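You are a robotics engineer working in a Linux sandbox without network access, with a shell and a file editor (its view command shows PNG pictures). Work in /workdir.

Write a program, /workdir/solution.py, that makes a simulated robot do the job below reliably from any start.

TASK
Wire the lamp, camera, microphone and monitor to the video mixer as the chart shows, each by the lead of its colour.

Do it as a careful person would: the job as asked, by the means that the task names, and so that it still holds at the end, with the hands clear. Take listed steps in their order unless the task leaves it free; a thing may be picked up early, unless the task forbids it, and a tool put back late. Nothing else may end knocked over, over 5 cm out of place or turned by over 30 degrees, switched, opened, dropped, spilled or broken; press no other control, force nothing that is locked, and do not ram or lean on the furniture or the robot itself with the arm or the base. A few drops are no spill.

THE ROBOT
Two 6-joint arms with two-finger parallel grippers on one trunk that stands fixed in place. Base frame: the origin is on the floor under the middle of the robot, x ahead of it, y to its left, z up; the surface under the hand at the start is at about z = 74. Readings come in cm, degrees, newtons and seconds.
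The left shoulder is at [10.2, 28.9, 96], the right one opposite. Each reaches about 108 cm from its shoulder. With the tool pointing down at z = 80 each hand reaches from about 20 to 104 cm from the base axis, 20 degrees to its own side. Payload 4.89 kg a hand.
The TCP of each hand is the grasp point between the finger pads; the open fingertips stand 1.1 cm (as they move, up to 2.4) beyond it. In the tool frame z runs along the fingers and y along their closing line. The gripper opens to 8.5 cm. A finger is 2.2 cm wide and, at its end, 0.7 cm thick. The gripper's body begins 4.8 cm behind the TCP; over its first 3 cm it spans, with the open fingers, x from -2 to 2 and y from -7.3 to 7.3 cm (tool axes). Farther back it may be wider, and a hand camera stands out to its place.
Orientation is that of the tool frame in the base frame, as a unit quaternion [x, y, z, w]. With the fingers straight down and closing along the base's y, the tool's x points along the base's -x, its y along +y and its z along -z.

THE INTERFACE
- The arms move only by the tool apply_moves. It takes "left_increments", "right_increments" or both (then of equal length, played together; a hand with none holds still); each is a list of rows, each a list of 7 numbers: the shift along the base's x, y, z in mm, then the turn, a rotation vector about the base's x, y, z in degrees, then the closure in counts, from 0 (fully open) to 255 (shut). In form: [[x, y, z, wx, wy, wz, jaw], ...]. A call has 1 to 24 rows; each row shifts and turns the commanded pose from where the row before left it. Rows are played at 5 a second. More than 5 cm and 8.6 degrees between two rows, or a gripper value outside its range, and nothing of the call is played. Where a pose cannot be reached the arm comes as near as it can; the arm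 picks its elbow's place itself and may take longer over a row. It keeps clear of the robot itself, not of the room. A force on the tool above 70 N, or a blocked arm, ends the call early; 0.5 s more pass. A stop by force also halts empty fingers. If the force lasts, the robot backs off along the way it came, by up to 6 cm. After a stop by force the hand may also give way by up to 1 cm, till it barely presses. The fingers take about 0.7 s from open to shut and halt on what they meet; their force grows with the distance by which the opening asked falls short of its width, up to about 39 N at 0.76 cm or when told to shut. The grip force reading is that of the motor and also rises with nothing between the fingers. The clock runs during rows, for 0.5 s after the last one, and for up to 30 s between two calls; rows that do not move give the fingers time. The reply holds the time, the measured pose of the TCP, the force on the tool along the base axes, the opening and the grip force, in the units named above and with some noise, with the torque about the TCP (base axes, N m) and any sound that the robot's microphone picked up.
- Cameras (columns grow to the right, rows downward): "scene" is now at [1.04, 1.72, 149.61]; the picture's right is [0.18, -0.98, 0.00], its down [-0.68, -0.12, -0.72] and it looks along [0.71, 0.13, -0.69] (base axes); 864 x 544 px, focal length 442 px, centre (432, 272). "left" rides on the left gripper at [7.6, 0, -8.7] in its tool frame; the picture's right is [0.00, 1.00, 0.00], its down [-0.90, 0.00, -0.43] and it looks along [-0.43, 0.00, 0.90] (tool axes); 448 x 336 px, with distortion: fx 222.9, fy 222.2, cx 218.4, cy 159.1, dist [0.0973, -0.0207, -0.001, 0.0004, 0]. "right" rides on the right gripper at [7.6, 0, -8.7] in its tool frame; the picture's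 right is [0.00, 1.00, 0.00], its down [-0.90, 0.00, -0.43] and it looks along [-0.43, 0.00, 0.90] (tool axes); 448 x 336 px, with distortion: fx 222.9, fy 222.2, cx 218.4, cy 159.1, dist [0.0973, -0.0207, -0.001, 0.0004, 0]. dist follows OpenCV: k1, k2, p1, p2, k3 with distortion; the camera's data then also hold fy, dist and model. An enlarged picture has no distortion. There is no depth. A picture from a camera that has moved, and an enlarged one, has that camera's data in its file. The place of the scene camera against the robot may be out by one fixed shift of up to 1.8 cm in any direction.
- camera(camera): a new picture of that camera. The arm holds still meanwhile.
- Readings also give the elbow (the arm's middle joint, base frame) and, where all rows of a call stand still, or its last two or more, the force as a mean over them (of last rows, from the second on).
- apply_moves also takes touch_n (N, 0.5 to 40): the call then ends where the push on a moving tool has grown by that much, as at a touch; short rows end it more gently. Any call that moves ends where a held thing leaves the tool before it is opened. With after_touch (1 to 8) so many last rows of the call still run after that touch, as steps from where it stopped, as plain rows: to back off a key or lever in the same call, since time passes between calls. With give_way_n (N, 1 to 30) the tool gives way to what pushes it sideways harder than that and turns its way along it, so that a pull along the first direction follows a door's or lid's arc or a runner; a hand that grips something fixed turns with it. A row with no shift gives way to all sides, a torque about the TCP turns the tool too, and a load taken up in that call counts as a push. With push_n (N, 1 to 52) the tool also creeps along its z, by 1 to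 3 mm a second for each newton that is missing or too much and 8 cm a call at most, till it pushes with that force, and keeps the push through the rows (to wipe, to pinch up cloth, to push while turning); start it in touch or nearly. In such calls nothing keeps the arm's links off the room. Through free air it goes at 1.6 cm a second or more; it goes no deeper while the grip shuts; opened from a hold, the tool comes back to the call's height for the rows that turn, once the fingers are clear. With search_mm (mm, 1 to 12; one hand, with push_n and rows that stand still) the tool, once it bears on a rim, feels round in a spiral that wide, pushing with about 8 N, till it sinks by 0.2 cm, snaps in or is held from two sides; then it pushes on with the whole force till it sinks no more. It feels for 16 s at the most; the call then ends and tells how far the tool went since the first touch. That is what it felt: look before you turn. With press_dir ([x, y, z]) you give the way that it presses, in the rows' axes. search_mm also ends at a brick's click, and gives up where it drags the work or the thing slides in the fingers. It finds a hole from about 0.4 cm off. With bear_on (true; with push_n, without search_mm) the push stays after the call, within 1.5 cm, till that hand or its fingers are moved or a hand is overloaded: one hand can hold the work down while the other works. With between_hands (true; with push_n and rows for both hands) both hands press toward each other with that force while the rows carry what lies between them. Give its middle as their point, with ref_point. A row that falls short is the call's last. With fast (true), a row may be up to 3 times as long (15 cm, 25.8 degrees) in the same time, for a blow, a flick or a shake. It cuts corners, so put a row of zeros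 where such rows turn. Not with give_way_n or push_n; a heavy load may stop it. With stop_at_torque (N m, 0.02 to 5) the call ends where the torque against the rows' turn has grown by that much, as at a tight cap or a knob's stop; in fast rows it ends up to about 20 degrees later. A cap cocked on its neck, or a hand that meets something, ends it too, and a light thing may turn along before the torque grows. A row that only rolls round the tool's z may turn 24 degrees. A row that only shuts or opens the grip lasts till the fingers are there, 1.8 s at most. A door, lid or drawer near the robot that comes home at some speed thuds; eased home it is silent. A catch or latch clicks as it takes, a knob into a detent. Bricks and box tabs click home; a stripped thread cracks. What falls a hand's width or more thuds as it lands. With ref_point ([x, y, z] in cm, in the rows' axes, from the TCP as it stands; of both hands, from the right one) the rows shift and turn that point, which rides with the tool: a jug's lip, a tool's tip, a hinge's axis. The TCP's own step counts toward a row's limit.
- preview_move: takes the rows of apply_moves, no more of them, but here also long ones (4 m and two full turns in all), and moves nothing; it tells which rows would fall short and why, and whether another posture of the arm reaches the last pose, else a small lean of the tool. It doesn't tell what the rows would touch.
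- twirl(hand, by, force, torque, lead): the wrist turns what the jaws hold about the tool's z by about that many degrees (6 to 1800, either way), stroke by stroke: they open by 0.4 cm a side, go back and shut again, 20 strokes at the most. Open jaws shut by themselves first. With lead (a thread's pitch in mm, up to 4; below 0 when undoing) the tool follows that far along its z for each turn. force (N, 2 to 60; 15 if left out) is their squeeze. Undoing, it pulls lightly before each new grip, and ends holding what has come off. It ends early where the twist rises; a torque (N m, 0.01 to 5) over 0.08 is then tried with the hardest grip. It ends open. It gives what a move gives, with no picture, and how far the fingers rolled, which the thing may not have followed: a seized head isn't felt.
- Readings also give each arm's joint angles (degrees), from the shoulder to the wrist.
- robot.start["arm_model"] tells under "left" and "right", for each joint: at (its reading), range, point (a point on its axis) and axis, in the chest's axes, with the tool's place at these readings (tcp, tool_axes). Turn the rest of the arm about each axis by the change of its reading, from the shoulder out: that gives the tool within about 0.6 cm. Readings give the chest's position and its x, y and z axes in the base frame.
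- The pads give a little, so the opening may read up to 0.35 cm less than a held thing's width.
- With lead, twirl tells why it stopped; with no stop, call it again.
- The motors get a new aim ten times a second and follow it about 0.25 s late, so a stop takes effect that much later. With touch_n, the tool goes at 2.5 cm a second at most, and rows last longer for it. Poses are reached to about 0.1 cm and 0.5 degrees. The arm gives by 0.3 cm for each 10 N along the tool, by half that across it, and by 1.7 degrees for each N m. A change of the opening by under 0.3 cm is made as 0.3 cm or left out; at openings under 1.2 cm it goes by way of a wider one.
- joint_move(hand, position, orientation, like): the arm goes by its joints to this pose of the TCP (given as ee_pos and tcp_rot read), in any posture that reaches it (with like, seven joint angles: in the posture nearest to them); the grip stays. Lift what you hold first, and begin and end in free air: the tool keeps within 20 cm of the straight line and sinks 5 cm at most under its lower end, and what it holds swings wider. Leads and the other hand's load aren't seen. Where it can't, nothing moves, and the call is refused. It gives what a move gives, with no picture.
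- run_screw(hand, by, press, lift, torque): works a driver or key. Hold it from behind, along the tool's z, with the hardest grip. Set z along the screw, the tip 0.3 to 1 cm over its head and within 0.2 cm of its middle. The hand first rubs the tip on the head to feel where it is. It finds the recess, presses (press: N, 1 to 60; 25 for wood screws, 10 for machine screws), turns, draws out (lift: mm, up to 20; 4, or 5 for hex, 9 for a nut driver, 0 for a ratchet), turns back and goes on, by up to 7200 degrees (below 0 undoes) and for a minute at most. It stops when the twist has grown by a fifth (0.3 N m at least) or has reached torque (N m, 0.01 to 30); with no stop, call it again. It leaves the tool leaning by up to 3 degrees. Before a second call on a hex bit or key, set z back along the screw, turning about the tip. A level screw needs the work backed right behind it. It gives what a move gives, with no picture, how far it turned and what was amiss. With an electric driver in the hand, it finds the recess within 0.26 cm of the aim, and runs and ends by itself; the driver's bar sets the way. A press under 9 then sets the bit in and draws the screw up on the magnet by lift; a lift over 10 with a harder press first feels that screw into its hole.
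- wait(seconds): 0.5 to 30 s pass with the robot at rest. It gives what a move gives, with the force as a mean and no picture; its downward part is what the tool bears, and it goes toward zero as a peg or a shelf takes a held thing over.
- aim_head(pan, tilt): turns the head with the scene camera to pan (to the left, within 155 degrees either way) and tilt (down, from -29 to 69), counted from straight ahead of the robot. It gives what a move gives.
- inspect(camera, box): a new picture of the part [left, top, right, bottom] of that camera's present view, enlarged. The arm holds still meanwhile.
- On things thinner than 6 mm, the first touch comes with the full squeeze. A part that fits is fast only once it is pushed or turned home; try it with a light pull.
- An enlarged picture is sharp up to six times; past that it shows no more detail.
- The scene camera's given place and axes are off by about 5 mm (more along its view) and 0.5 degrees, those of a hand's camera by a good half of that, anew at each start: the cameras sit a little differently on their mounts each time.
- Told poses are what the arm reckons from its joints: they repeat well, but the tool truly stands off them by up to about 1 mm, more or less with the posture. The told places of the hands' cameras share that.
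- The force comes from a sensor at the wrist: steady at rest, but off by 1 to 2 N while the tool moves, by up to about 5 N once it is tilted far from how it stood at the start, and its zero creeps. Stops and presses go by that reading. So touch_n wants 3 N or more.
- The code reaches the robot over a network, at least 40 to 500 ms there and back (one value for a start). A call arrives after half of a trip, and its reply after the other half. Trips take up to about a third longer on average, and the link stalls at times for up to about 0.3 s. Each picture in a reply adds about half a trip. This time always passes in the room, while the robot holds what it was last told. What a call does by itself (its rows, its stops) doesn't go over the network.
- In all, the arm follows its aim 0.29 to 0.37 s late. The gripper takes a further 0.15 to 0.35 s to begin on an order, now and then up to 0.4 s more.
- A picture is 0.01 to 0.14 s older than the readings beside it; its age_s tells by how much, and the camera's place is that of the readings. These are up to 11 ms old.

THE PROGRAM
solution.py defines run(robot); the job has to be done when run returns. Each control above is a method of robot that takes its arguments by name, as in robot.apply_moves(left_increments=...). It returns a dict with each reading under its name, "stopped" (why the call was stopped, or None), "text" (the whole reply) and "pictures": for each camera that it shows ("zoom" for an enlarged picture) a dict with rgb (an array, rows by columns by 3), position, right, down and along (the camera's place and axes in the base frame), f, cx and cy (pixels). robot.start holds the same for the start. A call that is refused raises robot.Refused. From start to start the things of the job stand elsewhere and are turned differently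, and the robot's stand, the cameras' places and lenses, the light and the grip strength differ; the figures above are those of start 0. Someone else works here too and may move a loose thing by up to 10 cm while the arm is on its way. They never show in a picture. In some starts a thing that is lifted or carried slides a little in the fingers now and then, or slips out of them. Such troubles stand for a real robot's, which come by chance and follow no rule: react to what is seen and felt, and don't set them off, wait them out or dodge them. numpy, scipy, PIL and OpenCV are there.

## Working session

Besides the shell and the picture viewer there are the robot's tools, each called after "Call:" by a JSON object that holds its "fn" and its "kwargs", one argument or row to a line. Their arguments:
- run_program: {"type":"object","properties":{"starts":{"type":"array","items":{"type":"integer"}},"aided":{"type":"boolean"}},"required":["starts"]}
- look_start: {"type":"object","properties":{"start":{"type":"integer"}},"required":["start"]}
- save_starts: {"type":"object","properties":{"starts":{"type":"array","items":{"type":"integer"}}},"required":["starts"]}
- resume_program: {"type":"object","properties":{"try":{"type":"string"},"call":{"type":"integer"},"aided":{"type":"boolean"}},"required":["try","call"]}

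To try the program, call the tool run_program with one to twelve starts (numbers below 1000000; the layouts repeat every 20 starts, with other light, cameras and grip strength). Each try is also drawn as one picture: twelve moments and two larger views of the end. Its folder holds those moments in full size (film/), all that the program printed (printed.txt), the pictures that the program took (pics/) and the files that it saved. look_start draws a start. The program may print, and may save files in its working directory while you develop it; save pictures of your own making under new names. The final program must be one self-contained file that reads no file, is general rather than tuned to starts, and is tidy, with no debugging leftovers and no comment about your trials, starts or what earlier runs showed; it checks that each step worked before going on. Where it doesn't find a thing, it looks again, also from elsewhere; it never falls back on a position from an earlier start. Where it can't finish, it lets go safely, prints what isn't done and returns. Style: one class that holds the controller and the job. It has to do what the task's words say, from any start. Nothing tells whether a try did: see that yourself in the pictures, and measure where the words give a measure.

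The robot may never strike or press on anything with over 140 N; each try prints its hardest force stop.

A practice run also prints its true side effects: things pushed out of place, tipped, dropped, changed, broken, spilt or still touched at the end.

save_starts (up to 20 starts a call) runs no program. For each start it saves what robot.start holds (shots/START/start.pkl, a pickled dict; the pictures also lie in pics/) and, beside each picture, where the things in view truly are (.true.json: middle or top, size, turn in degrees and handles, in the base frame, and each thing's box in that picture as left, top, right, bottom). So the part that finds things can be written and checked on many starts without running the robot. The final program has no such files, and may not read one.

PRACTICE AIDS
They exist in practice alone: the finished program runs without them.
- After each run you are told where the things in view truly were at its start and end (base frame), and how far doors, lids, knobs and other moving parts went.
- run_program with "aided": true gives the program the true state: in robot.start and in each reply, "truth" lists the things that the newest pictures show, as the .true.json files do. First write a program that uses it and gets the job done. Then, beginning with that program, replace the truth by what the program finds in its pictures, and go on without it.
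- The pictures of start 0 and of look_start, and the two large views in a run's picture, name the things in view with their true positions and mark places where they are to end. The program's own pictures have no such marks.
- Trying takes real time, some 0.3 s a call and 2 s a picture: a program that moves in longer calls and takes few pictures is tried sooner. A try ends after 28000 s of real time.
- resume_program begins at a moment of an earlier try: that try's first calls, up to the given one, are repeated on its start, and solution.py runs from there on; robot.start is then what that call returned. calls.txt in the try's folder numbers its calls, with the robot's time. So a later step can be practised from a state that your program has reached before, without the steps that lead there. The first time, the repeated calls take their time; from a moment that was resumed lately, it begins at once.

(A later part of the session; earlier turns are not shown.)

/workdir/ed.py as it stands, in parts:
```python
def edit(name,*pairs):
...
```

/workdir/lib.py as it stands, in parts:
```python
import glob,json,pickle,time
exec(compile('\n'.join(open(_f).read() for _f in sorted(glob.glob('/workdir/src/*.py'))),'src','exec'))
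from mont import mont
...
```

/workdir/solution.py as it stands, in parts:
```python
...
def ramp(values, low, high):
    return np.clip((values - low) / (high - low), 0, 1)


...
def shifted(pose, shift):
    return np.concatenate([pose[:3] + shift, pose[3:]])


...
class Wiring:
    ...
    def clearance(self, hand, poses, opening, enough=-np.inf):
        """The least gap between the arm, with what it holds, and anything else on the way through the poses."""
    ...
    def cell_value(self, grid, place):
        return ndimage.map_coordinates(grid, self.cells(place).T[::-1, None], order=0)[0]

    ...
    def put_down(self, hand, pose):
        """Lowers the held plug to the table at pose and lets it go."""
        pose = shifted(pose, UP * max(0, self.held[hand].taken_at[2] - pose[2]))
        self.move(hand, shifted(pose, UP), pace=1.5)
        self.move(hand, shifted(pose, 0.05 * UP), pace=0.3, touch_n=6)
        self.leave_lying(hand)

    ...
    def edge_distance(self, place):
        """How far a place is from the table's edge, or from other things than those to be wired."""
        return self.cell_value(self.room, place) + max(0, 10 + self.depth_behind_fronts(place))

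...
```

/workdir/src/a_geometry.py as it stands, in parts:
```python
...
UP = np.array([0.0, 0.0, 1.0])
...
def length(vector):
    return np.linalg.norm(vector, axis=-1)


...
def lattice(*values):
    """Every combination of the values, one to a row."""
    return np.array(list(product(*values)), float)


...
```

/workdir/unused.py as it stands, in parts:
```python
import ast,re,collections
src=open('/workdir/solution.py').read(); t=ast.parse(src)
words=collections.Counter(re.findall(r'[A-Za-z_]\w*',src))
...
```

```bash
cd /workdir && sed -n 1,290p src/f_job.py
```

```text
# ---------------------------------------------------------------- the job

class Wiring:
    """Looks at the table, does the next thing that is needed, and looks again, till all is plugged in."""

    GRID_CORNER, GRID_CELL, GRID_SIZE = np.array([110.0, 75.0]), 0.125, (1120, 640)
    LEAD_SPAN, DRAG_LIFT, PATIENCE, MOST_STEPS = 31.0, 1.8, 11, 60

    def __init__(self, robot):
        self.robot = robot
        self.reading = robot.start
        self.table = 74.0
        self.aim, self.commanded, self.opening, self.cameras, self.mounts = {}, {}, {}, {}, {}
        for hand in SIDES:
            position, axes = self.commanded[hand] = self.measured(hand)
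            picture = robot.start["pictures"][hand]
            self.cameras[hand] = make_view(picture, (picture["position"] - position) @ axes, told_axes(picture) @ axes)
            self.aim[hand] = np.array([*position, 0, 0, 0])
            self.opening[hand] = FULL_OPENING
        self.oriented, self.scene_error, self.glare = False, np.zeros(6), Counter()
        self.things = {thing.word: thing for thing in (CHART, MIXER, *DEVICES)}
        self.marks = {word: thing.marks for word, thing in self.things.items()}
        self.poses, self.colours, self.ports = {}, {}, {}
        self.leads, self.room = {}, None
        self.held = dict.fromkeys(SIDES)
        self.home, self.unpinned, self.attempts = {}, set(), []
        self.setbacks, self.shifts, self.tugs, self.freeings = Counter(), Counter(), Counter(), Counter()
        self.sounds = []
        self.dice = np.random.default_rng(0)

    # ------------------------------------------------------------ moving

    def measured(self, hand):
        return (np.array(self.reading[hand + "_ee_pos"], float),
                Rotation.from_quat(self.reading[hand + "_tcp_rot"]).as_matrix())

    def force(self, hand):
        return np.array(self.reading[hand + "_force"], float)

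    def move(self, hand, *poses, pace=4.0, rest=0, pressing=False, **options):
        """Takes the hand through the poses; False if a touch ended the move. A pressing hand may fall short."""
        path = list(stepped([self.aim[hand], *poses], pace, 7.5))
        path += [path[-1] if path else self.aim[hand]] * rest
        for first in range(0, len(path), 24):
            part, rows = [self.aim[hand], *path[first:first + 24]], []
            position, axes = self.commanded[hand]
            for pose in part[1:]:
                turn = Rotation.from_matrix(tool_axes(pose) @ axes.T).as_rotvec(degrees=True)
                turn *= min(1, 8.5 / (length(turn) + 1e-9))
                shift = (pose[:3] - position) * min(1, max(4.9, pace) / (length(pose[:3] - position) + 1e-9))
                rows.append([*(shift * 10).tolist(), *turn.tolist(), jaw_counts(self.opening[hand])])
                position, axes = position + shift, Rotation.from_rotvec(turn, degrees=True).as_matrix() @ axes
            self.reading = self.robot.apply_moves(**{hand + "_increments": rows}, **options)
            self.sounds += [line for line in self.reading["text"].splitlines() if line.startswith("heard")]
            stopped = self.reading["stopped"]
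            reached, reached_axes = self.commanded[hand] = self.measured(hand)
            if stopped:
                self.commanded[OTHER[hand]] = self.measured(OTHER[hand])
                self.aim[OTHER[hand]] = np.append(self.measured(OTHER[hand])[0], self.aim[OTHER[hand]][3:])
            if stopped or (length(reached - position) > 1.5 and not pressing):
                self.aim[hand] = min(stepped(part, 0.05, 0.5), key=lambda p: length(p[:3] - reached)
                                     + 5 * np.linalg.norm(tool_axes(p) - reached_axes))
                if stopped and "as was asked" in stopped:
                    return False
                raise RuntimeError(stopped or f"the {hand} hand fell short")
            self.aim[hand] = part[-1]
            if pressing:
                self.commanded[hand] = position, axes
        return True

    def set_jaw(self, hand, opening):
        """Moves only the fingers: making up for a hand that rests on something would press it on ever harder."""
        self.opening[hand], self.commanded[hand] = opening, (self.aim[hand][:3], tool_axes(self.aim[hand]))
        self.move(hand, rest=2)
        return self.reading[hand + "_grip_width"]

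    def obstacles(self):
        """The poses and boxes of the things and of the plugs that stand in them."""
        boxes = {word: list(self.things[word].boxes) for word in self.poses}
        for word, in_mixer in self.home:
            half, out, port = self.things[word].plug.width / 2, BODY_LENGTH + SLEEVE_LENGTH, self.ports[word]
            if in_mixer:
                boxes["MIXER"].append(((-0.6, -port - half, 0), (0.6, -port + half, out)))
            else:
                boxes[word].append(((-out, -half, -0.6), (0, half, 0.6)))
        return [(self.poses[word], np.array(boxes[word])) for word in boxes]

    def clearance(self, hand, poses, opening, enough=-np.inf):
        """The least gap between the arm, with what it holds, and anything else on the way through the poses."""
        least, last_roll, obstacles = np.inf, None, self.obstacles()
        other = arm_balls(OTHER[hand], self.aim[OTHER[hand]], round(self.opening[OTHER[hand]]))
        for pose in (poses[0], *stepped(poses, 2.0, 12)):
            arm = arm_balls(hand, pose, round(opening))
            if arm is None or abs(arm[1]) > 173 or (last_roll is not None and abs(arm[1] - last_roll) > 90):
                return -np.inf
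            balls, last_roll = arm
            over_table = np.min(balls[4:, 2] - balls[4:, 3]) - self.table
            if hold := self.held[hand]:
                load = pose[:3] + (hold.place + np.outer((0, 2), hold.axes[:, 0])) @ tool_axes(pose).T
                balls = np.vstack([balls, np.column_stack([load, (1.2, 0.9)])])
            least = min(least, over_table, *(box_gap(balls, *obstacle) for obstacle in obstacles),
                        ball_gap(balls, other[0]) - 2 if other else np.inf)
            if least < enough:
                break
        return least

    def route(self, hand, start, goal, opening, heights):
        """Poses that lead clear of everything from start to goal, or None."""
        need = min(2.0, *(self.clearance(hand, [pose], opening) - 0.15 for pose in (start, goal)))
        if need == -np.inf:
            return None
        ways = []
        for height, first, second in product(heights, (0, 5, 11), (0, 5, 11)):
            a, b = (shifted(pose, (-back, 0, max(0, self.table + height - pose[2])))
                    for pose, back in ((start, first), (goal, second)))
            top, halfway = max(a[2], b[2]), (a[3:] + b[3:]) / 2
            for detour, corner in enumerate((a, [*a[:3], *b[3:]], [*b[:3], *a[3:]],
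                                             [a[0], b[1], top, *halfway], [b[0], a[1], top, *halfway])):
                way = np.array([start, a, corner, b, goal])
                way = way[np.append(True, length(np.diff(way, axis=0)) > 1e-6)]
                ways.append((length(np.diff(way[:, :3], axis=0)).sum() + detour, len(ways), list(way)))
        for need, (_, _, way) in product(sorted({need, min(need, 0.4)}, reverse=True), sorted(ways)):
            if self.clearance(hand, way, opening, need) >= need:
                return way[1:]
        return None

    def travel(self, hand, goal, opening=None, heights=(14, 20, 26)):
        """Takes an empty hand to goal, over the leads and around the things."""
        opening = self.opening[hand] if opening is None else opening
        way = self.route(hand, self.aim[hand], goal, max(opening, self.opening[hand]), heights)
        if way is None:
            raise RuntimeError(f"no clear way for the {hand} hand")
        self.opening[hand] = opening
        self.move(hand, *way, rest=1)

    def park(self, *hands):
        """Takes hands out of the scene camera's view; one that is hemmed in goes after the other."""
        hands = hands or sorted(SIDES, key=lambda hand: self.aim[hand][0])
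        for attempt, hand in product(range(4), hands):
            if length(self.aim[hand] - PARKED[hand]) > 0.1:
                with suppress(RuntimeError if attempt < 3 else ()):
                    if attempt > 1:
                        self.move(hand, shifted(self.aim[hand], (-2, 0, 3)), pace=1.0, touch_n=8)
                    self.travel(hand, PARKED[hand], heights=(20, 26, 34))

    # ------------------------------------------------------------ looking

    def look(self, camera, points, span=0):
        """An enlarged view of a point or several, at least span across; a hand's view also holds the tool's frame."""
        lens, points = self.cameras[camera], np.atleast_2d(points)
        if camera in SIDES:
            points = (points - self.aim[camera][:3]) @ tool_axes(self.aim[camera])
        size, pixels = np.array(lens.white.shape[::-1]), project(lens, points)
        share = span * lens.f / ((points[0] - lens.position) @ lens.axes[2]) / size[0]
        half = size / 2 * np.clip(max(share, *np.ptp(pixels, axis=0) / size), 1 / 6, 0.95)
        middle = np.clip((pixels.min(axis=0) + pixels.max(axis=0)) / 2, half, size - half)
        box = [int(round(v)) for v in (*(middle - half), *(middle + half))]
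        picture = self.robot.inspect(camera=camera, box=box)["pictures"]["zoom"]
        if camera == "scene":
            turn = Rotation.from_rotvec(self.scene_error[3:], degrees=True).as_matrix()
            return make_view(picture, picture["position"] + self.scene_error[:3], told_axes(picture) @ turn)
        turn, shift = self.mounts[camera]
        axes = told_axes(picture).T @ lens.axes
        place = (lens.position - shift) @ turn
        view = make_view(picture, picture["position"] + axes @ (place - lens.position), lens.axes @ turn @ axes.T)
        view.tool = picture["position"] - axes @ lens.position, axes
        return view

    def search(self, word, views, xs, ys):
        """Looks for a thing around the given places in scene views."""
        thing = self.things[word]
        guesses = lattice(xs, ys, [self.table + thing.height], range(-35, 36, 5))

        def before_chart(place):
            chart = self.poses["CHART"]
            ahead, aside, _ = (place - chart[:3]) @ about_z(chart[3])
            return ahead < -10 or abs(aside) > 24

        pose, likeness = find_face(views, thing, thing.marks, guesses, thing.cell, 9,
                                   lambda place: thing is CHART or before_chart(place))
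        self.note('search', word, pose, likeness)  #DEV
        if likeness > (0.8 if thing is MIXER else 0.64):
            self.poses[word] = pose
            return True
        return False

    def turn_head(self, pan):
        """Aims the scene camera, and tells how bright the table before the robot then shows."""
        self.robot.aim_head(pan=pan, tilt=47)
        picture = self.robot.camera(camera="scene")["pictures"]["scene"]
        view = self.cameras["scene"] = make_view(picture, picture["position"], told_axes(picture))
        patch = lattice(range(54, 62), range(-10, 20), [self.table])
        return np.median(sample(view.rgb[..., 1], project(view, patch)))

    def find_things(self):
        """Finds the chart, the mixer and the devices. More of the bright arm in its view dims the scene camera."""
        for aside in (0, 12, -12):
            for pan in (10, 17, 24):
                if self.turn_head(pan + aside / 2) < 195:
                    break
            if not self.colours:
                view = self.look("scene", np.array([100, 3 + aside, self.table + 18]), 75)
                if self.search("CHART", [view], range(88, 121, 8), range(aside - 21, aside + 28, 16)):
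                    self.read_chart(view)
            if self.colours:
                views = [self.look("scene", np.array([80, y + aside, self.table + 4]), 58) for y in (35, 6, -22)]
                for word in self.things.keys() - self.poses.keys():
                    self.search(word, views, range(66, 99, 4), range(aside - 34, aside + 48, 16))
                if len(self.poses) == len(self.things):
                    return
        raise RuntimeError("not found: " + ", ".join(sorted(self.things.keys() - self.poses.keys()) or ["CHART"]))

    def read_words(self, view, word, mark, words, places, cell):
        """Which of the places on a face bears each word, or None if one is illegible."""
        face = Record(slope=self.things[word].slope, ink=1)
        likeness = np.array([[match_marks(view, face, (mark(w, place),), self.poses[word], cell, 4 * cell)[0]
                              for place in places] for w in words])
        rows, columns = linear_sum_assignment(-likeness)
        self.note('words', word, columns, likeness[rows, columns])  #DEV
        return [places[k] for k in columns] if likeness[rows, columns].min() > 0.5 else None

    def read_chart(self, view):
        """Takes each device's colour from the line that leaves its box on the chart."""
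        pose = self.poses["CHART"]
        places = self.read_words(view, "CHART", lambda word, place: label(word, place, 0.0, 2.3, 7.3),
                                 [device.title for device in DEVICES], CHART_PLACES, 0.13)
        right, up = face_axes(CHART, pose)
        colours = []
        for place in places or ():
            patch = rectify(view, view.rgb, pose[:3] + right * (place - 1) - up * 2.8, right, -up, (20, 15), 0.1)
            colours.append(max(COLOURS, key=lambda colour: colour_map(patch, colour).sum()))
        if len(set(colours)) == len(DEVICES):
            self.colours = {device.word: colour for device, colour in zip(DEVICES, colours)}

    def hands_for(self, place):
        return sorted(SIDES, key=lambda hand: -SIDES[hand] * (place[1] - 2))

    def calibrate_hand(self, hand):
        """Learns how a hand's camera sits on its mount from the open pads, seen against the table."""
        views, self.mounts[hand] = [], (np.eye(3), np.zeros(3))
        for back, aside in ((22, 16), (20, 11), (24, 6), (22, 1), (26, 13)):
            place = self.poses["MIXER"][:3] + (-back, SIDES[hand] * aside, 10)
            self.travel(hand, np.array([*place, 0, -12, 0]), FULL_OPENING)
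            view = self.look(hand, place, 14)
            views.append(reframed(view, *view.tool))
            if len(views) < 3:
                continue
            turn, shift, score = fit_mount(views, self.reading[hand + "_grip_width"])
            self.note('mount', hand, shift, score, Rotation.from_matrix(turn).magnitude() * 57.3)  #DEV
            if score > 0.27 and length(shift) < 2:
                self.mounts[hand] = turn, shift
                self.glare[hand] = ramp(np.percentile(view.rgb[..., 2], 70), 180, 240)
                self.note('glare', hand, self.glare[hand], np.percentile(view.rgb, 70, axis=(0, 1)))  #DEV
                return
        raise RuntimeError(f"the {hand} camera does not show the fingers clearly")

    def close_views(self, hand, word):
        """Views of a thing's printed face from an empty hand, each from another place."""
        pose = self.poses[word]
        if word == "MIXER":
            stands = (-7, 0, 13, 0, 15), (-12, 0, 12, 0, 32), (-3, 0, 15, 0, 0), (-8, 5, 14, -25, 20)
        else:
            stands = ((-6, 0, 7, 0, 20), (-6, 2, 8, -15, 20), (-6, -2, 8, 15, 20), (-7, 4, 9, -25, 20),
                      (-7, -4, 9, 25, 20), (-10, 0, 10, 0, 25), (-14, 0, 15, 0, 25))
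        for *offset, turn, lean in stands:
            stand = np.array([*(pose[:3] + about_z(pose[3]) @ offset), pose[3] + turn, lean, 0])
            if self.clearance(hand, [stand], FULL_OPENING) > 2.5:
                self.travel(hand, stand, FULL_OPENING)
                yield self.look(hand, pose[:3], 26 if word == "MIXER" else 15)

    def sight(self, hand, word):
        """Measures a thing's pose from near by; the mixer's print is wide enough to give its height as well."""
        thing, marks = self.things[word], self.marks[word]
        for view in self.close_views(hand, word):
            guesses = self.poses[word] + lattice((0, -2, 2), [0], [0], (0, -3, 3))
            pose, likeness = find_face([view], thing, marks, guesses, 0.13, 3.5)
            if pose is not None:
                pose, likeness = fit_face([view], thing, marks, pose, 0.06, (1, 1, thing is MIXER, 1))
                self.note('sight', word, pose, pose - self.poses[word], likeness)  #DEV
            if likeness > (0.45 if thing is MIXER else 0.6):
                self.poses[word] = pose
                return
        raise RuntimeError(f"the {word} is not where it was seen")

    def check_table(self, hand):
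        """Corrects the table's height if the mixer stood on a cable when that was measured."""
        self.sight(hand, "MIXER")
        drop = self.table + MIXER.height - self.poses["MIXER"][2] - 0.08
        self.note('drop', drop)  #DEV
        if drop > 0.07:
```

```bash
cd /workdir && sed -n 290,552p src/f_job.py; cat dev.py
```

```text
        if drop > 0.07:
            self.table -= drop
            for pose in (self.scene_error, *(self.poses[device.word] for device in DEVICES)):
                pose[2] -= drop

    def read_mixer(self, hand):
        """Reads the names of the mixer's ports; the spacing of its print gives the table's height."""
        words = [device.word for device in DEVICES]
        for view in self.close_views(hand, "MIXER"):
            pose, likeness = find_face([view], MIXER, MIXER.marks, [self.poses["MIXER"]], MIXER.cell, 5)
            if likeness < 0.6:
                continue
            self.poses["MIXER"] = fit_face([view], MIXER, MIXER.marks, pose, 0.12, (1, 1, 1, 1))[0]
            places = self.read_words(view, "MIXER", port_label, words, PORT_PLACES, 0.07)
            if places:
                self.ports = dict(zip(words, places))
                marks = tuple(mark for device, place in zip(DEVICES, places)
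                              for mark in (port_label(device.word, place), socket_mark(device.plug, place)))
                pose, likeness = fit_face([view], MIXER, marks, self.poses["MIXER"], 0.06, (1, 1, 1, 1))
                self.note('mixer', pose, likeness)  #DEV
                if likeness > 0.6:
                    self.marks["MIXER"], self.poses["MIXER"], self.table = marks, pose, pose[2] - MIXER.height
                    return
        raise RuntimeError("the mixer's ports are not legible")

    def get_bearings(self):
        """Finds everything, calibrates the hands' cameras, and brings the scene camera in line with them."""
        self.park()
        self.poses, self.colours, self.ports = {}, {}, {}
        self.find_things()
        eye = self.cameras["scene"].position
        rays = {word: unit(pose[:3] - eye) for word, pose in self.poses.items() if word != "CHART"}
        for hand in SIDES:
            self.calibrate_hand(hand)
            if not self.ports:
                from_afar = self.poses["MIXER"]
                self.read_mixer(hand)
                for word in self.poses.keys() - {"MIXER"}:
                    self.poses[word] = shifted(self.poses[word], (self.poses["MIXER"] - from_afar)[:3])
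            for device in sorted(DEVICES, key=lambda d: abs(self.poses[d.word][1])):
                if self.hands_for(self.poses[device.word])[0] == hand:
                    self.sight(hand, device.word)
            self.park(hand)

        def misfit(error):
            turn = Rotation.from_rotvec(error[3:], degrees=True).as_matrix()
            misses = [unit(self.poses[word][:3] - eye - error[:3]) - ray @ turn for word, ray in rays.items()]
            return np.concatenate([np.ravel(misses) / 0.001, error[:3] / 1.2, error[3:] / 0.5])

        self.oriented, self.scene_error = True, least_squares(misfit, np.zeros(6)).x
        self.note('scene', self.scene_error, misfit(self.scene_error))  #DEV

    # ------------------------------------------------------------ surveying the leads

    def cells(self, points):
        return (self.GRID_CORNER - np.asarray(points)[..., :2])[..., ::-1] / self.GRID_CELL

    def cell_value(self, grid, place):
        return ndimage.map_coordinates(grid, self.cells(place).T[::-1, None], order=0)[0]

    def places(self, rows, columns):
        return self.GRID_CORNER - np.stack([rows, columns], axis=-1) * self.GRID_CELL

    def from_above(self, view, image):
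        corner = np.append(self.GRID_CORNER, self.table + 0.3)
        return rectify(view, image, corner, -heading(90), -heading(0), self.GRID_SIZE, self.GRID_CELL,
                       cv2.BORDER_CONSTANT)

    def socket(self, word, in_mixer):
        """The place of a lead's socket, and the direction into it."""
        pose = self.poses["MIXER" if in_mixer else word]
        if in_mixer:
            return pose[:3] - heading(pose[3] + 90) * self.ports[word], -UP
        return pose[:3].copy(), heading(pose[3])

    def filled_sockets(self, word):
        return [self.socket(word, in_mixer)[0] for in_mixer in (False, True) if (word, in_mixer) in self.home]

    def survey(self):
        """Updates where the things, the loose plugs and the cables are, and which plugs are still in."""
        self.park()
        row = np.array([self.poses[device.word] for device in DEVICES])
        xs, ys = row[:, 0].mean() + np.array([-31, 9]), np.linspace(row[:, 1].max() + 20, row[:, 1].min() - 17, 4)
        views = [self.look("scene", lattice(xs, (left + 2, right - 2), [self.table]))
                 for left, right in zip(ys, ys[1:])]
        for thing in (MIXER, *DEVICES):
            self.track(thing, views)
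        wood = np.max([self.from_above(view, wood_map(view.rgb)) for view in views], axis=0)
        self.leads = {word: Record(map=self.lead_map(views, colour)) for word, colour in self.colours.items()}
        cables = np.max([lead.map for lead in self.leads.values()], axis=0)
        wood = cv2.morphologyEx(np.uint8(np.maximum(wood, cables) > 0.5), cv2.MORPH_CLOSE, np.ones((15, 15)))
        parts, _ = ndimage.label(cv2.morphologyEx(wood, cv2.MORPH_OPEN, np.ones((15, 15))))
        self.room = ndimage.distance_transform_edt(parts == 1 + np.argmax(np.bincount(parts.ravel(), minlength=2)[1:]))
        self.room *= self.GRID_CELL
        for word, lead in self.leads.items():
            lead.others = np.max([other.map for other in self.leads.values() if other is not lead], axis=0)
            lead.clear = ndimage.distance_transform_edt(lead.others < 0.4) * self.GRID_CELL
            seated = self.seated_plugs(word, views)
            lead.plugs = self.loose_plugs(word, views, seated)
            lead.ends = list(self.loose_ends(word))
            lead.pinned_by = [] if word in self.unpinned or len(seated) == 2 else self.pinning_things(word, seated)
            self.note('lead', word, lead.plugs, [(e.covered, e.crowded) for e in lead.ends], lead.pinned_by)  #DEV
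        self.dump(views)  #DEV

    def track(self, thing, views):
        """Follows a thing that has been pushed or moved."""
        pose, marks = self.poses[thing.word], self.marks[thing.word]
        likeness, place, view = max(((*match_marks(v, thing, marks, pose, 0.13, 1.0), v) for v in views),
                                    key=lambda found: found[0])
        if likeness < 0.55:
            self.search(thing.word, views, pose[0] + np.arange(-8, 9, 4), pose[1] + np.array([-7, 7]))
        elif length(place - pose[:3]) > 0.3:
            self.poses[thing.word] = np.append(slide_to_height(view, place, pose[2]), pose[3])
        if likeness < 0.6 or length(place - pose[:3]) > 0.3: self.note('track', thing.word, likeness, self.poses[thing.word] - pose)  #DEV

    def lead_map(self, views, colour):
        """A colour as seen from above, without what is too thin or too broad to be a lead."""
        seen = np.max([self.from_above(view, cv2.morphologyEx(colour_map(view.rgb, colour), cv2.MORPH_OPEN, disc(3)))
                       for view in views], axis=0)
        broad = cv2.erode(np.uint8(cv2.blur(seen, (5, 5)) > 0.25), disc(31))
        return seen * (cv2.dilate(broad, np.ones((43, 43))) == 0)

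    def seated_plugs(self, word, views):
        """Checks that a lead's plugs still stand in their sockets; where those show in the view from above."""
        seated = []
        for in_mixer in (False, True):
            if seat := self.home.get((word, in_mixer)):
                place, inward = self.socket(word, in_mixer)
                seat.gap = self.seated_gap(word, in_mixer, most_central(views, place))
                if seat.gap is None:
                    del self.home[word, in_mixer]
                else:
                    seated.append(slide_to_height(views[0], place - inward * BODY_LENGTH / 2, self.table + 0.3))
        return seated

    def seated_gap(self, word, in_mixer, view):
        """By how much a plug stands proud of its socket, or None if it is gone. Other cables may hide its edges."""
        name, kind, colour = "MIXER" if in_mixer else word, self.things[word].plug, self.colours[word]
        face, _ = fit_face([view], self.things[name], self.marks[name][::2], self.poses[name], 0.1, (1, 1, 0, 0))
        place, inward = self.socket(word, in_mixer)
        place += np.clip((face - self.poses[name])[:3], -0.4, 0.4)
        home = np.array([*(place - inward * BODY_LENGTH / 2), face[3], 90 * in_mixer])
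        view = cropped(view, home[:3], 70)
        gaps = []
        for colours in ((colour,), COLOURS):
            fits = [fit_plug([view], colours, kind, shifted(home, -gap * inward), [[*0.2 * inward, 0, 0]], (3, 1.5))
                    for gap in (0, 0.6)]
            gaps.append((home - max(fits, key=lambda fit: fit[1])[0])[:3] @ inward)
        gap = np.clip(min(gaps), 0, kind.tip)
        inside = lattice(np.linspace(-1.3, 1.3, 7), np.linspace(-0.42, 0.42, 5) * kind.width, (-0.45, 0.45))
        pixels = project(view, home[:3] - gap * inward + inside @ plug_axes(home).T)
        own, covered = (np.mean(sample(colour_map(view.rgb, *colours), pixels) > 0.3)
                        for colours in ((colour,), COLOURS))
        if gap > 0.15 or own < 0.7: self.note('seated?', word, in_mixer, gaps, own, covered)  #DEV
        return gap if own > 0.35 and covered > 0.68 else None

    def loose_plugs(self, word, views, seated):
        """The poses of a lead's plugs that lie on the table; a flat one on its edge looks like a round one."""
        lead, kind, colour, found = self.leads[word], self.things[word].plug, self.colours[word], []
        bulk = cv2.GaussianBlur(lead.map, (0, 0), 0.6 / self.GRID_CELL)
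        rows, columns = np.nonzero((bulk > 0.42) & (bulk == cv2.dilate(bulk, np.ones((21, 21)))))
        for k in np.argsort(-bulk[rows, columns])[:6 * (len(seated) < 2)]:
            place = np.append(self.places(rows[k], columns[k]), self.table + 0.3)
            if any(length(place - spot) < 2.5 for spot in seated) or self.depth_behind_fronts(place) > 6:
                continue
            view = most_central(views, place)
            place = slide_to_height(view, place, self.table + BODY_THICKNESS / 2)
            view = cropped(view, place, 70)
            star = [place + np.outer((1.2, 1.6, 2.0, -1.2, -1.6, -2.0), heading(a)) for a in range(0, 180, 10)]
            axis = 10 * np.argmax(sample(colour_map(view.rgb, colour), project(view, star)).sum(axis=1))
            shapes = [(kind, turn) for turn in range(0, 360, 45 if kind is FLAT else 180)]
            shapes += [(BARREL, turn) for turn in (0, 180) if kind is FLAT]
            fits = [fit_plug([view], [colour], shape, [*place, axis + turn, 0], (0.2, 0.2, 0, 10, 0), (3, 1.5))
                    for shape, turn in shapes]
            pose, score = max(fits, key=lambda fit: fit[1] + 0.15 * self.tail_evidence(view, word, fit[0]))
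            if score < 0.42: self.note('weak plug', word, pose, score)  #DEV
            if score > 0.27 and all(length(pose[:3] - other[:3]) > 1.1 for _, other in found):
                found.append((score, pose))
        return [pose for _, pose in sorted(found, key=lambda f: -f[0])[:2 - len(seated)]]

    def tail_evidence(self, view, word, plug):
        """How much more of the lead's colour there is at the cable's end of a plug than at its tip."""
        ends = plug[:3] + np.outer((-2.2, -2.6, -3.0, 2.2, 2.6, 3.0), heading(plug[3]))
        tint = sample(colour_map(view.rgb, self.colours[word]), project(view, ends))
        return tint[:3].mean() - tint[3:].mean()

    def depth_behind_fronts(self, place):
        """How far a place lies behind the front of the thing that is nearest to it sideways."""
        thing = min((MIXER, *DEVICES), key=lambda t: abs(self.poses[t.word][1] - place[1]) - t.boxes[0, 1, 1])
        return place[0] - self.poses[thing.word][0] - thing.boxes[0, 0, 0]

    def traced(self, lead, plug):
        """Points 1 cm apart from a loose plug's middle along its cable, as far as that can be followed."""
        support = cv2.GaussianBlur(np.maximum(lead.map, 0.4 * lead.others), (0, 0), 1.2)
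        turns = np.radians(range(-70, 71, 10))
        paths = np.array([[plug[:2] - back * heading(plug[3])[:2] for back in range(3)]])
        scores, best = np.zeros(1), (0, paths[0])
        while scores[0] > best[0] - 2 and paths.shape[1] <= LEAD_LENGTH:
            angles = np.radians(bearing((paths[:, -1] - paths[:, -2]).T))[:, None] + turns
            steps = np.stack([np.cos(angles), np.sin(angles)], axis=-1).reshape(-1, 1, 2)
            scores = np.ravel(scores[:, None] - 0.35 - 0.3 * turns ** 2)
            paths = np.repeat(paths, len(turns), axis=0)
            fresh = length(paths - paths[:, -1:] - steps).min(axis=1) > 0.65
            scores += fresh * sample(support, self.cells(paths[:, -1:] + steps * [[0.5], [1]])).mean(axis=1)
            kept = np.argsort(-scores)[:150]
            paths, scores = np.hstack([paths, paths[:, -1:] + steps])[kept], scores[kept]
            best = max(best, (scores[0], paths[0]), key=lambda found: found[0])
        return best[1]

    def loose_ends(self, word):
        """For each loose plug: its cable, how far along that another lead first lies on it, and if it is crowded."""
        lead = self.leads[word]
        for plug in lead.plugs:
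            trace = self.traced(lead, plug)
            cells = self.cells(np.linspace(trace[:-1], trace[1:], 8, endpoint=False, axis=1))
            covered = np.any((sample(lead.map, cells) < 0.25) & (sample(lead.others, cells) > 0.5), axis=1)
            far_end = [other for other in (*lead.plugs, *self.filled_sockets(word), trace[-1]) if other is not plug][0]
            yield Record(plug=plug, cable=completed(trace, far_end), crowded=self.crowded(word, plug),
                         attempts=self.attempts_at(word, plug),
                         covered=np.argmax(covered) if covered.any() else None)

    def attempts_at(self, word, place):
        """How often the fingers have gone for a lead at this place already."""
        return sum(other == word and length(spot - place[:2]) < 2 for other, spot in self.attempts)

    def crowded(self, word, plug):
        """Whether a cable lies on a plug or where the fingers would come down."""
        lead, kind = self.leads[word], self.things[word].plug
        patch = lattice(np.arange(-1.2, 1.5, 0.2), np.linspace(-1, 1, 21) * (kind.width / 2 + 1.1), [0])
        cells = self.cells(plug[:3] + patch @ plug_axes(plug).T)
        body = [slide_to_height(self.cameras["scene"], corner, self.table + 0.3)
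                for corner in np.vstack(kind.solids[:2]) @ plug_axes(plug).T + plug[:3]]
        hull = cv2.convexHull(np.float32(self.cells(body)))
        beside = np.array([cv2.pointPolygonTest(hull, tuple(cell), True) * self.GRID_CELL < -0.25 for cell in cells])
        return np.sum((sample(lead.others, cells) > 0.4) | (beside & (sample(lead.map, cells) > 0.4))) > 5

    def piece_at(self, parts, place):
        """The number of the labelled piece that fills most of a place's surroundings, or 0."""
        column, row = self.cells(place).astype(int)
        near = parts[max(0, row - 8):row + 9, max(0, column - 8):column + 9]
        return np.argmax(np.bincount(near[near > 0], minlength=1))

    def pinning_things(self, word, seated):
        """The things that stand on a lead: they lie between where its cable vanishes and where it returns."""
        lead = self.leads[word]
        own = np.uint8(lead.map > 0.35)
        crossings = cv2.dilate(own, disc(29)) & cv2.dilate(np.uint8(lead.others > 0.35), disc(7))
        parts, _ = ndimage.label(cv2.dilate(own, disc(5)) | crossings)
        ends = [self.piece_at(parts, end) for end in (*lead.plugs, *seated)]
        pieces = set(ends) - {0}
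        if len(pieces) < 2:
            if np.count_nonzero(ends) == 2:
                self.unpinned.add(word)
            return []
        cables = [self.places(*np.nonzero(own & (parts == piece))) for piece in pieces]
        lead.vanishing = np.array([cable[np.argmax(cable[:, 0])] for cable in cables])
        pinning = []
        for thing in (MIXER, *DEVICES):
            pose, (low, high) = self.poses[thing.word], thing.boxes[0]
            depth, aside = ((lead.vanishing - pose[:2]) @ about_z(pose[3])[:2, :2] - (low[0], 0)).T
            if depth.max() > -0.8 and aside.min() < high[1] - 1.2 and aside.max() > low[1] + 1.2:
                pinning.append(thing.word)
        return pinning if min(map(self.depth_behind_fronts, lead.vanishing)) > -3 else []


import pickle, traceback, time, os
np.set_printoptions(precision=2, suppress=True, linewidth=250)
class Proxy:
    def __init__(s, r, n): s.r, s.n, s.start, s.Refused, s.pics = r, n, r.start, r.Refused, 0
    def __getattr__(s, k):
        def f(**a):
            s.n += 1
            if k in ('inspect', 'camera'): s.pics += 1
            return getattr(s.r, k)(**a)
        return f
def fmt(a):
    if isinstance(a, (float, np.floating)): return f'{a:.2f}'
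    if isinstance(a, Record): return '<' + ' '.join(fmt(v) for v in vars(a).values()) + '>'
    if isinstance(a, Grip): return '<' + ' '.join(map(fmt, a)) + '>'
    if isinstance(a, (list, tuple)): return '(' + ', '.join(map(fmt, a)) + ')'
    if isinstance(a, np.ndarray): return '[' + ' '.join(f'{v:.2f}'.rstrip('0').rstrip('.') for v in a.ravel()) + ']'
    return str(a)
class Dev(Wiring):
    def note(s, *a):
        with open('log.txt', 'a') as f: print(s.robot.n, f"t{s.reading['time_s']:.0f}", *map(fmt, a), file=f)
    def move(s, hand, *p, **o):
        k = len(s.sounds)
        try: return super().move(hand, *p, **o)
        finally:
            m, a = s.measured(hand); c, ca = s.aim[hand][:3], tool_axes(s.aim[hand])
            extra = [l for l in s.reading['text'].splitlines() if not l.startswith(('left', 'right', 'time', 'chest', 'head'))]
            with open('moves.txt', 'a') as f: print(s.robot.n, hand[0], fmt(s.aim[hand].round(1)), 'dev', fmt(m - c), fmt(Rotation.from_matrix(a @ ca.T).as_rotvec(degrees=True).round(1)), 'F', fmt(s.force(hand).round()), *extra, file=f)
            for x in s.sounds[k:]:
                if 'snap' not in x: s.note('SOUND', hand, x, s.aim[hand])
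    def dump(w, views):
        im = np.max([w.from_above(v, v.rgb) for v in views], axis=0); im[w.room == 0] *= .7
        im = np.ascontiguousarray(np.clip(im, 0, 255).astype(np.uint8)[..., ::-1])
        for l in w.leads.values():
            for p in l.plugs: cv2.arrowedLine(im, tuple(w.cells(p).astype(int)), tuple(w.cells(p[:3] + heading(p[3]) * 5).astype(int)), (0, 0, 0), 2, tipLength=.3)
            for q in (l.vanishing if l.pinned_by else ()): cv2.circle(im, tuple(w.cells(q).astype(int)), 12, (255, 0, 255), 2)
        c, r = w.cells(w.poses['MIXER']).astype(int)
        im = im[max(0, r - 120):r + 330, max(0, c - 430):c + 400].copy()
        cv2.putText(im, str(w.robot.n), (5, 30), 0, 1, (255, 255, 255), 2); cv2.imwrite(f'sv_{w.robot.n:04d}.jpg', im)
    def checkpoint(s):
        d = {k: v for k, v in vars(s).items() if k not in ('robot', 'things', 'leads', 'room', 'get_bearings')}
        d['reading'] = {k: v for k, v in s.reading.items() if k != 'pictures'}
        d['cameras'] = {k: Record(**{**vars(v), 'rgb': None, 'white': np.zeros(v.white.shape, bool)}) for k, v in s.cameras.items()}
        d['home'] = {k: Record(**{a: tuple(b) if a == 'grip' else b for a, b in vars(v).items()}) for k, v in s.home.items()}
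        pickle.dump(d, open(f'state_{s.robot.n:04d}.pkl', 'wb'))
        return STOP and s.robot.n > STOP
def run(robot):
    if STATE:
        w = Dev.__new__(Dev); vars(w).update(pickle.loads(__import__('zlib').decompress(STATE))); w.robot = Proxy(robot, CALL)
        w.things = {t.word: t for t in (CHART, MIXER, *DEVICES)}; w.oriented = True; w.leads = {}; w.room = None; vars(w).setdefault('attempts', []); vars(w).setdefault('glare', Counter()); w.home = w.home if isinstance(w.home, dict) else {k: Record(gap=0, presses=9) for k in w.home}
        for r in w.home.values():
            if hasattr(r, 'grip'): r.grip = Grip(*r.grip)
    else: w = Dev(Proxy(robot, 0))
    try: w.run()
    except Exception: print(traceback.format_exc()[-900:])
```

```bash
cd /workdir && cat ed.py && python - <<'EOF'
from ed import edit
edit('g_act',
("""        back = next((b for b in range(1, 12) if self.edge_distance(self.aim[hand][:3] + (b, 0, 0)) > 6), 12)
        self.put_down(hand, shifted(self.aim[hand], (back, 0, -lift)))
""","""        self.put_down(hand, self.clear_spot(hand, word, shifted(self.aim[hand], -lift * UP)))
"""),
("""    def free(self, word, plug, grip, stances):
""","""    def clear_spot(self, hand, word, pose):
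        \"\"\"Where to lay a freed plug: back from pose, away from the table's edge and off the other leads.\"\"\"
        def cost(spot):
            return (4 * ramp(self.edge_distance(spot), 6.5, 2) + ramp(self.cell_value(clear, spot), 3.5, 1)
                    + 0.05 * length(spot - pose) + 9 * (self.clearance(hand, [spot], 2) < 0))

        clear = self.leads[word].clear
        return min((shifted(pose, shift) for shift in lattice(range(1, 13), (0, -2, 2, -4, 4), [0])), key=cost)

    def free(self, word, plug, grip, stances):
"""))
EOF
cat src/a_geometry.py | sed -n 1,67p; cat > build.py <<'EOF'
"""build.py [final] | [stop=N] [state=path]"""
import sys,glob,zlib,re
src='\n'.join(open(f).read() for f in sorted(glob.glob('/workdir/src/*.py')))
src=re.sub(r'\n{4,}','\n\n\n',src); src=re.sub(r'\n{3,}    # ---','\n\n    # ---',src)
a=dict(x.split('=') for x in sys.argv[1:] if '=' in x)
if 'final' in sys.argv: out=''.join(l for l in src.splitlines(True) if not l.rstrip().endswith('#DEV'))
else:
    st=zlib.compress(open(a['state'],'rb').read()) if 'state' in a else None
    out=src+f"\nSTOP={a.get('stop',0)}\nCALL={int(a['state'][-8:-4]) if st else 0}\nSTATE={st!r}\n"+open('/workdir/dev.py').read()+(open(a['extra']).read() if 'extra' in a else '')
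open('/workdir/solution.py','w').write(out); compile(out,'s','exec')
EOF
python build.py final; python unused.py; awk 'length>120' solution.py; wc solution.py; python build.py
```

```text
def edit(name,*pairs):
    p='/workdir/src/'+name+'.py'; s=open(p).read()
    for pr in pairs:
        if len(pr)==2:
            assert s.count(pr[0])>=1,(name,pr[0]); s=s.replace(*pr)
        else:
            i=s.index(pr[0]); j=s.index(pr[1],i) if pr[1] else len(s); s=s[:i]+pr[2]+s[j:]
    open(p,'w').write(s)
"""Wires the lamp, camera, microphone and monitor to the video mixer.

Lengths are in cm, angles in degrees, forces in newtons, places in the base frame.
"""
from collections import Counter, namedtuple
from contextlib import suppress
from functools import lru_cache, partial
from itertools import product
from types import SimpleNamespace as Record

import cv2
import numpy as np
from scipy import ndimage
from scipy.optimize import least_squares, linear_sum_assignment, minimize
from scipy.spatial.transform import Rotation

UP = np.array([0.0, 0.0, 1.0])


# ---------------------------------------------------------------- geometry

def about_z(angle):
    c, s = np.cos(np.radians(angle)), np.sin(np.radians(angle))
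    return np.array([[c, -s, 0], [s, c, 0], [0, 0, 1]])


def about_y(angle):
    c, s = np.cos(np.radians(angle)), np.sin(np.radians(angle))
    return np.array([[c, 0, s], [0, 1, 0], [-s, 0, c]])


def heading(angle):
    return about_z(angle)[:, 0]


def bearing(vector):
    return np.degrees(np.arctan2(vector[1], vector[0]))


def wrap(angle):
    return (angle + 180) % 360 - 180


def length(vector):
    return np.linalg.norm(vector, axis=-1)


def unit(vector):
    return vector / length(vector)


def lattice(*values):
    """Every combination of the values, one to a row."""
    return np.array(list(product(*values)), float)


def climb(score, start, steps):
    """The parameters near start that maximise score, and that score."""
    start, steps = np.asarray(start, float), np.asarray(steps, float)
    steps = np.diag(steps)[steps != 0] if steps.ndim == 1 else steps
    count = len(steps)
    options = dict(initial_simplex=np.vstack([np.zeros(count), np.eye(count)]),
                   xatol=0.02, fatol=1.0, maxfev=120 * count)
    best = minimize(lambda k: -score(start + k @ steps), np.zeros(count), method="Nelder-Mead", options=options)
    return start + best.x @ steps, -best.fun


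unused def __init__
unused local hands_for {'self'}
 1819 11916 99971 solution.py
```

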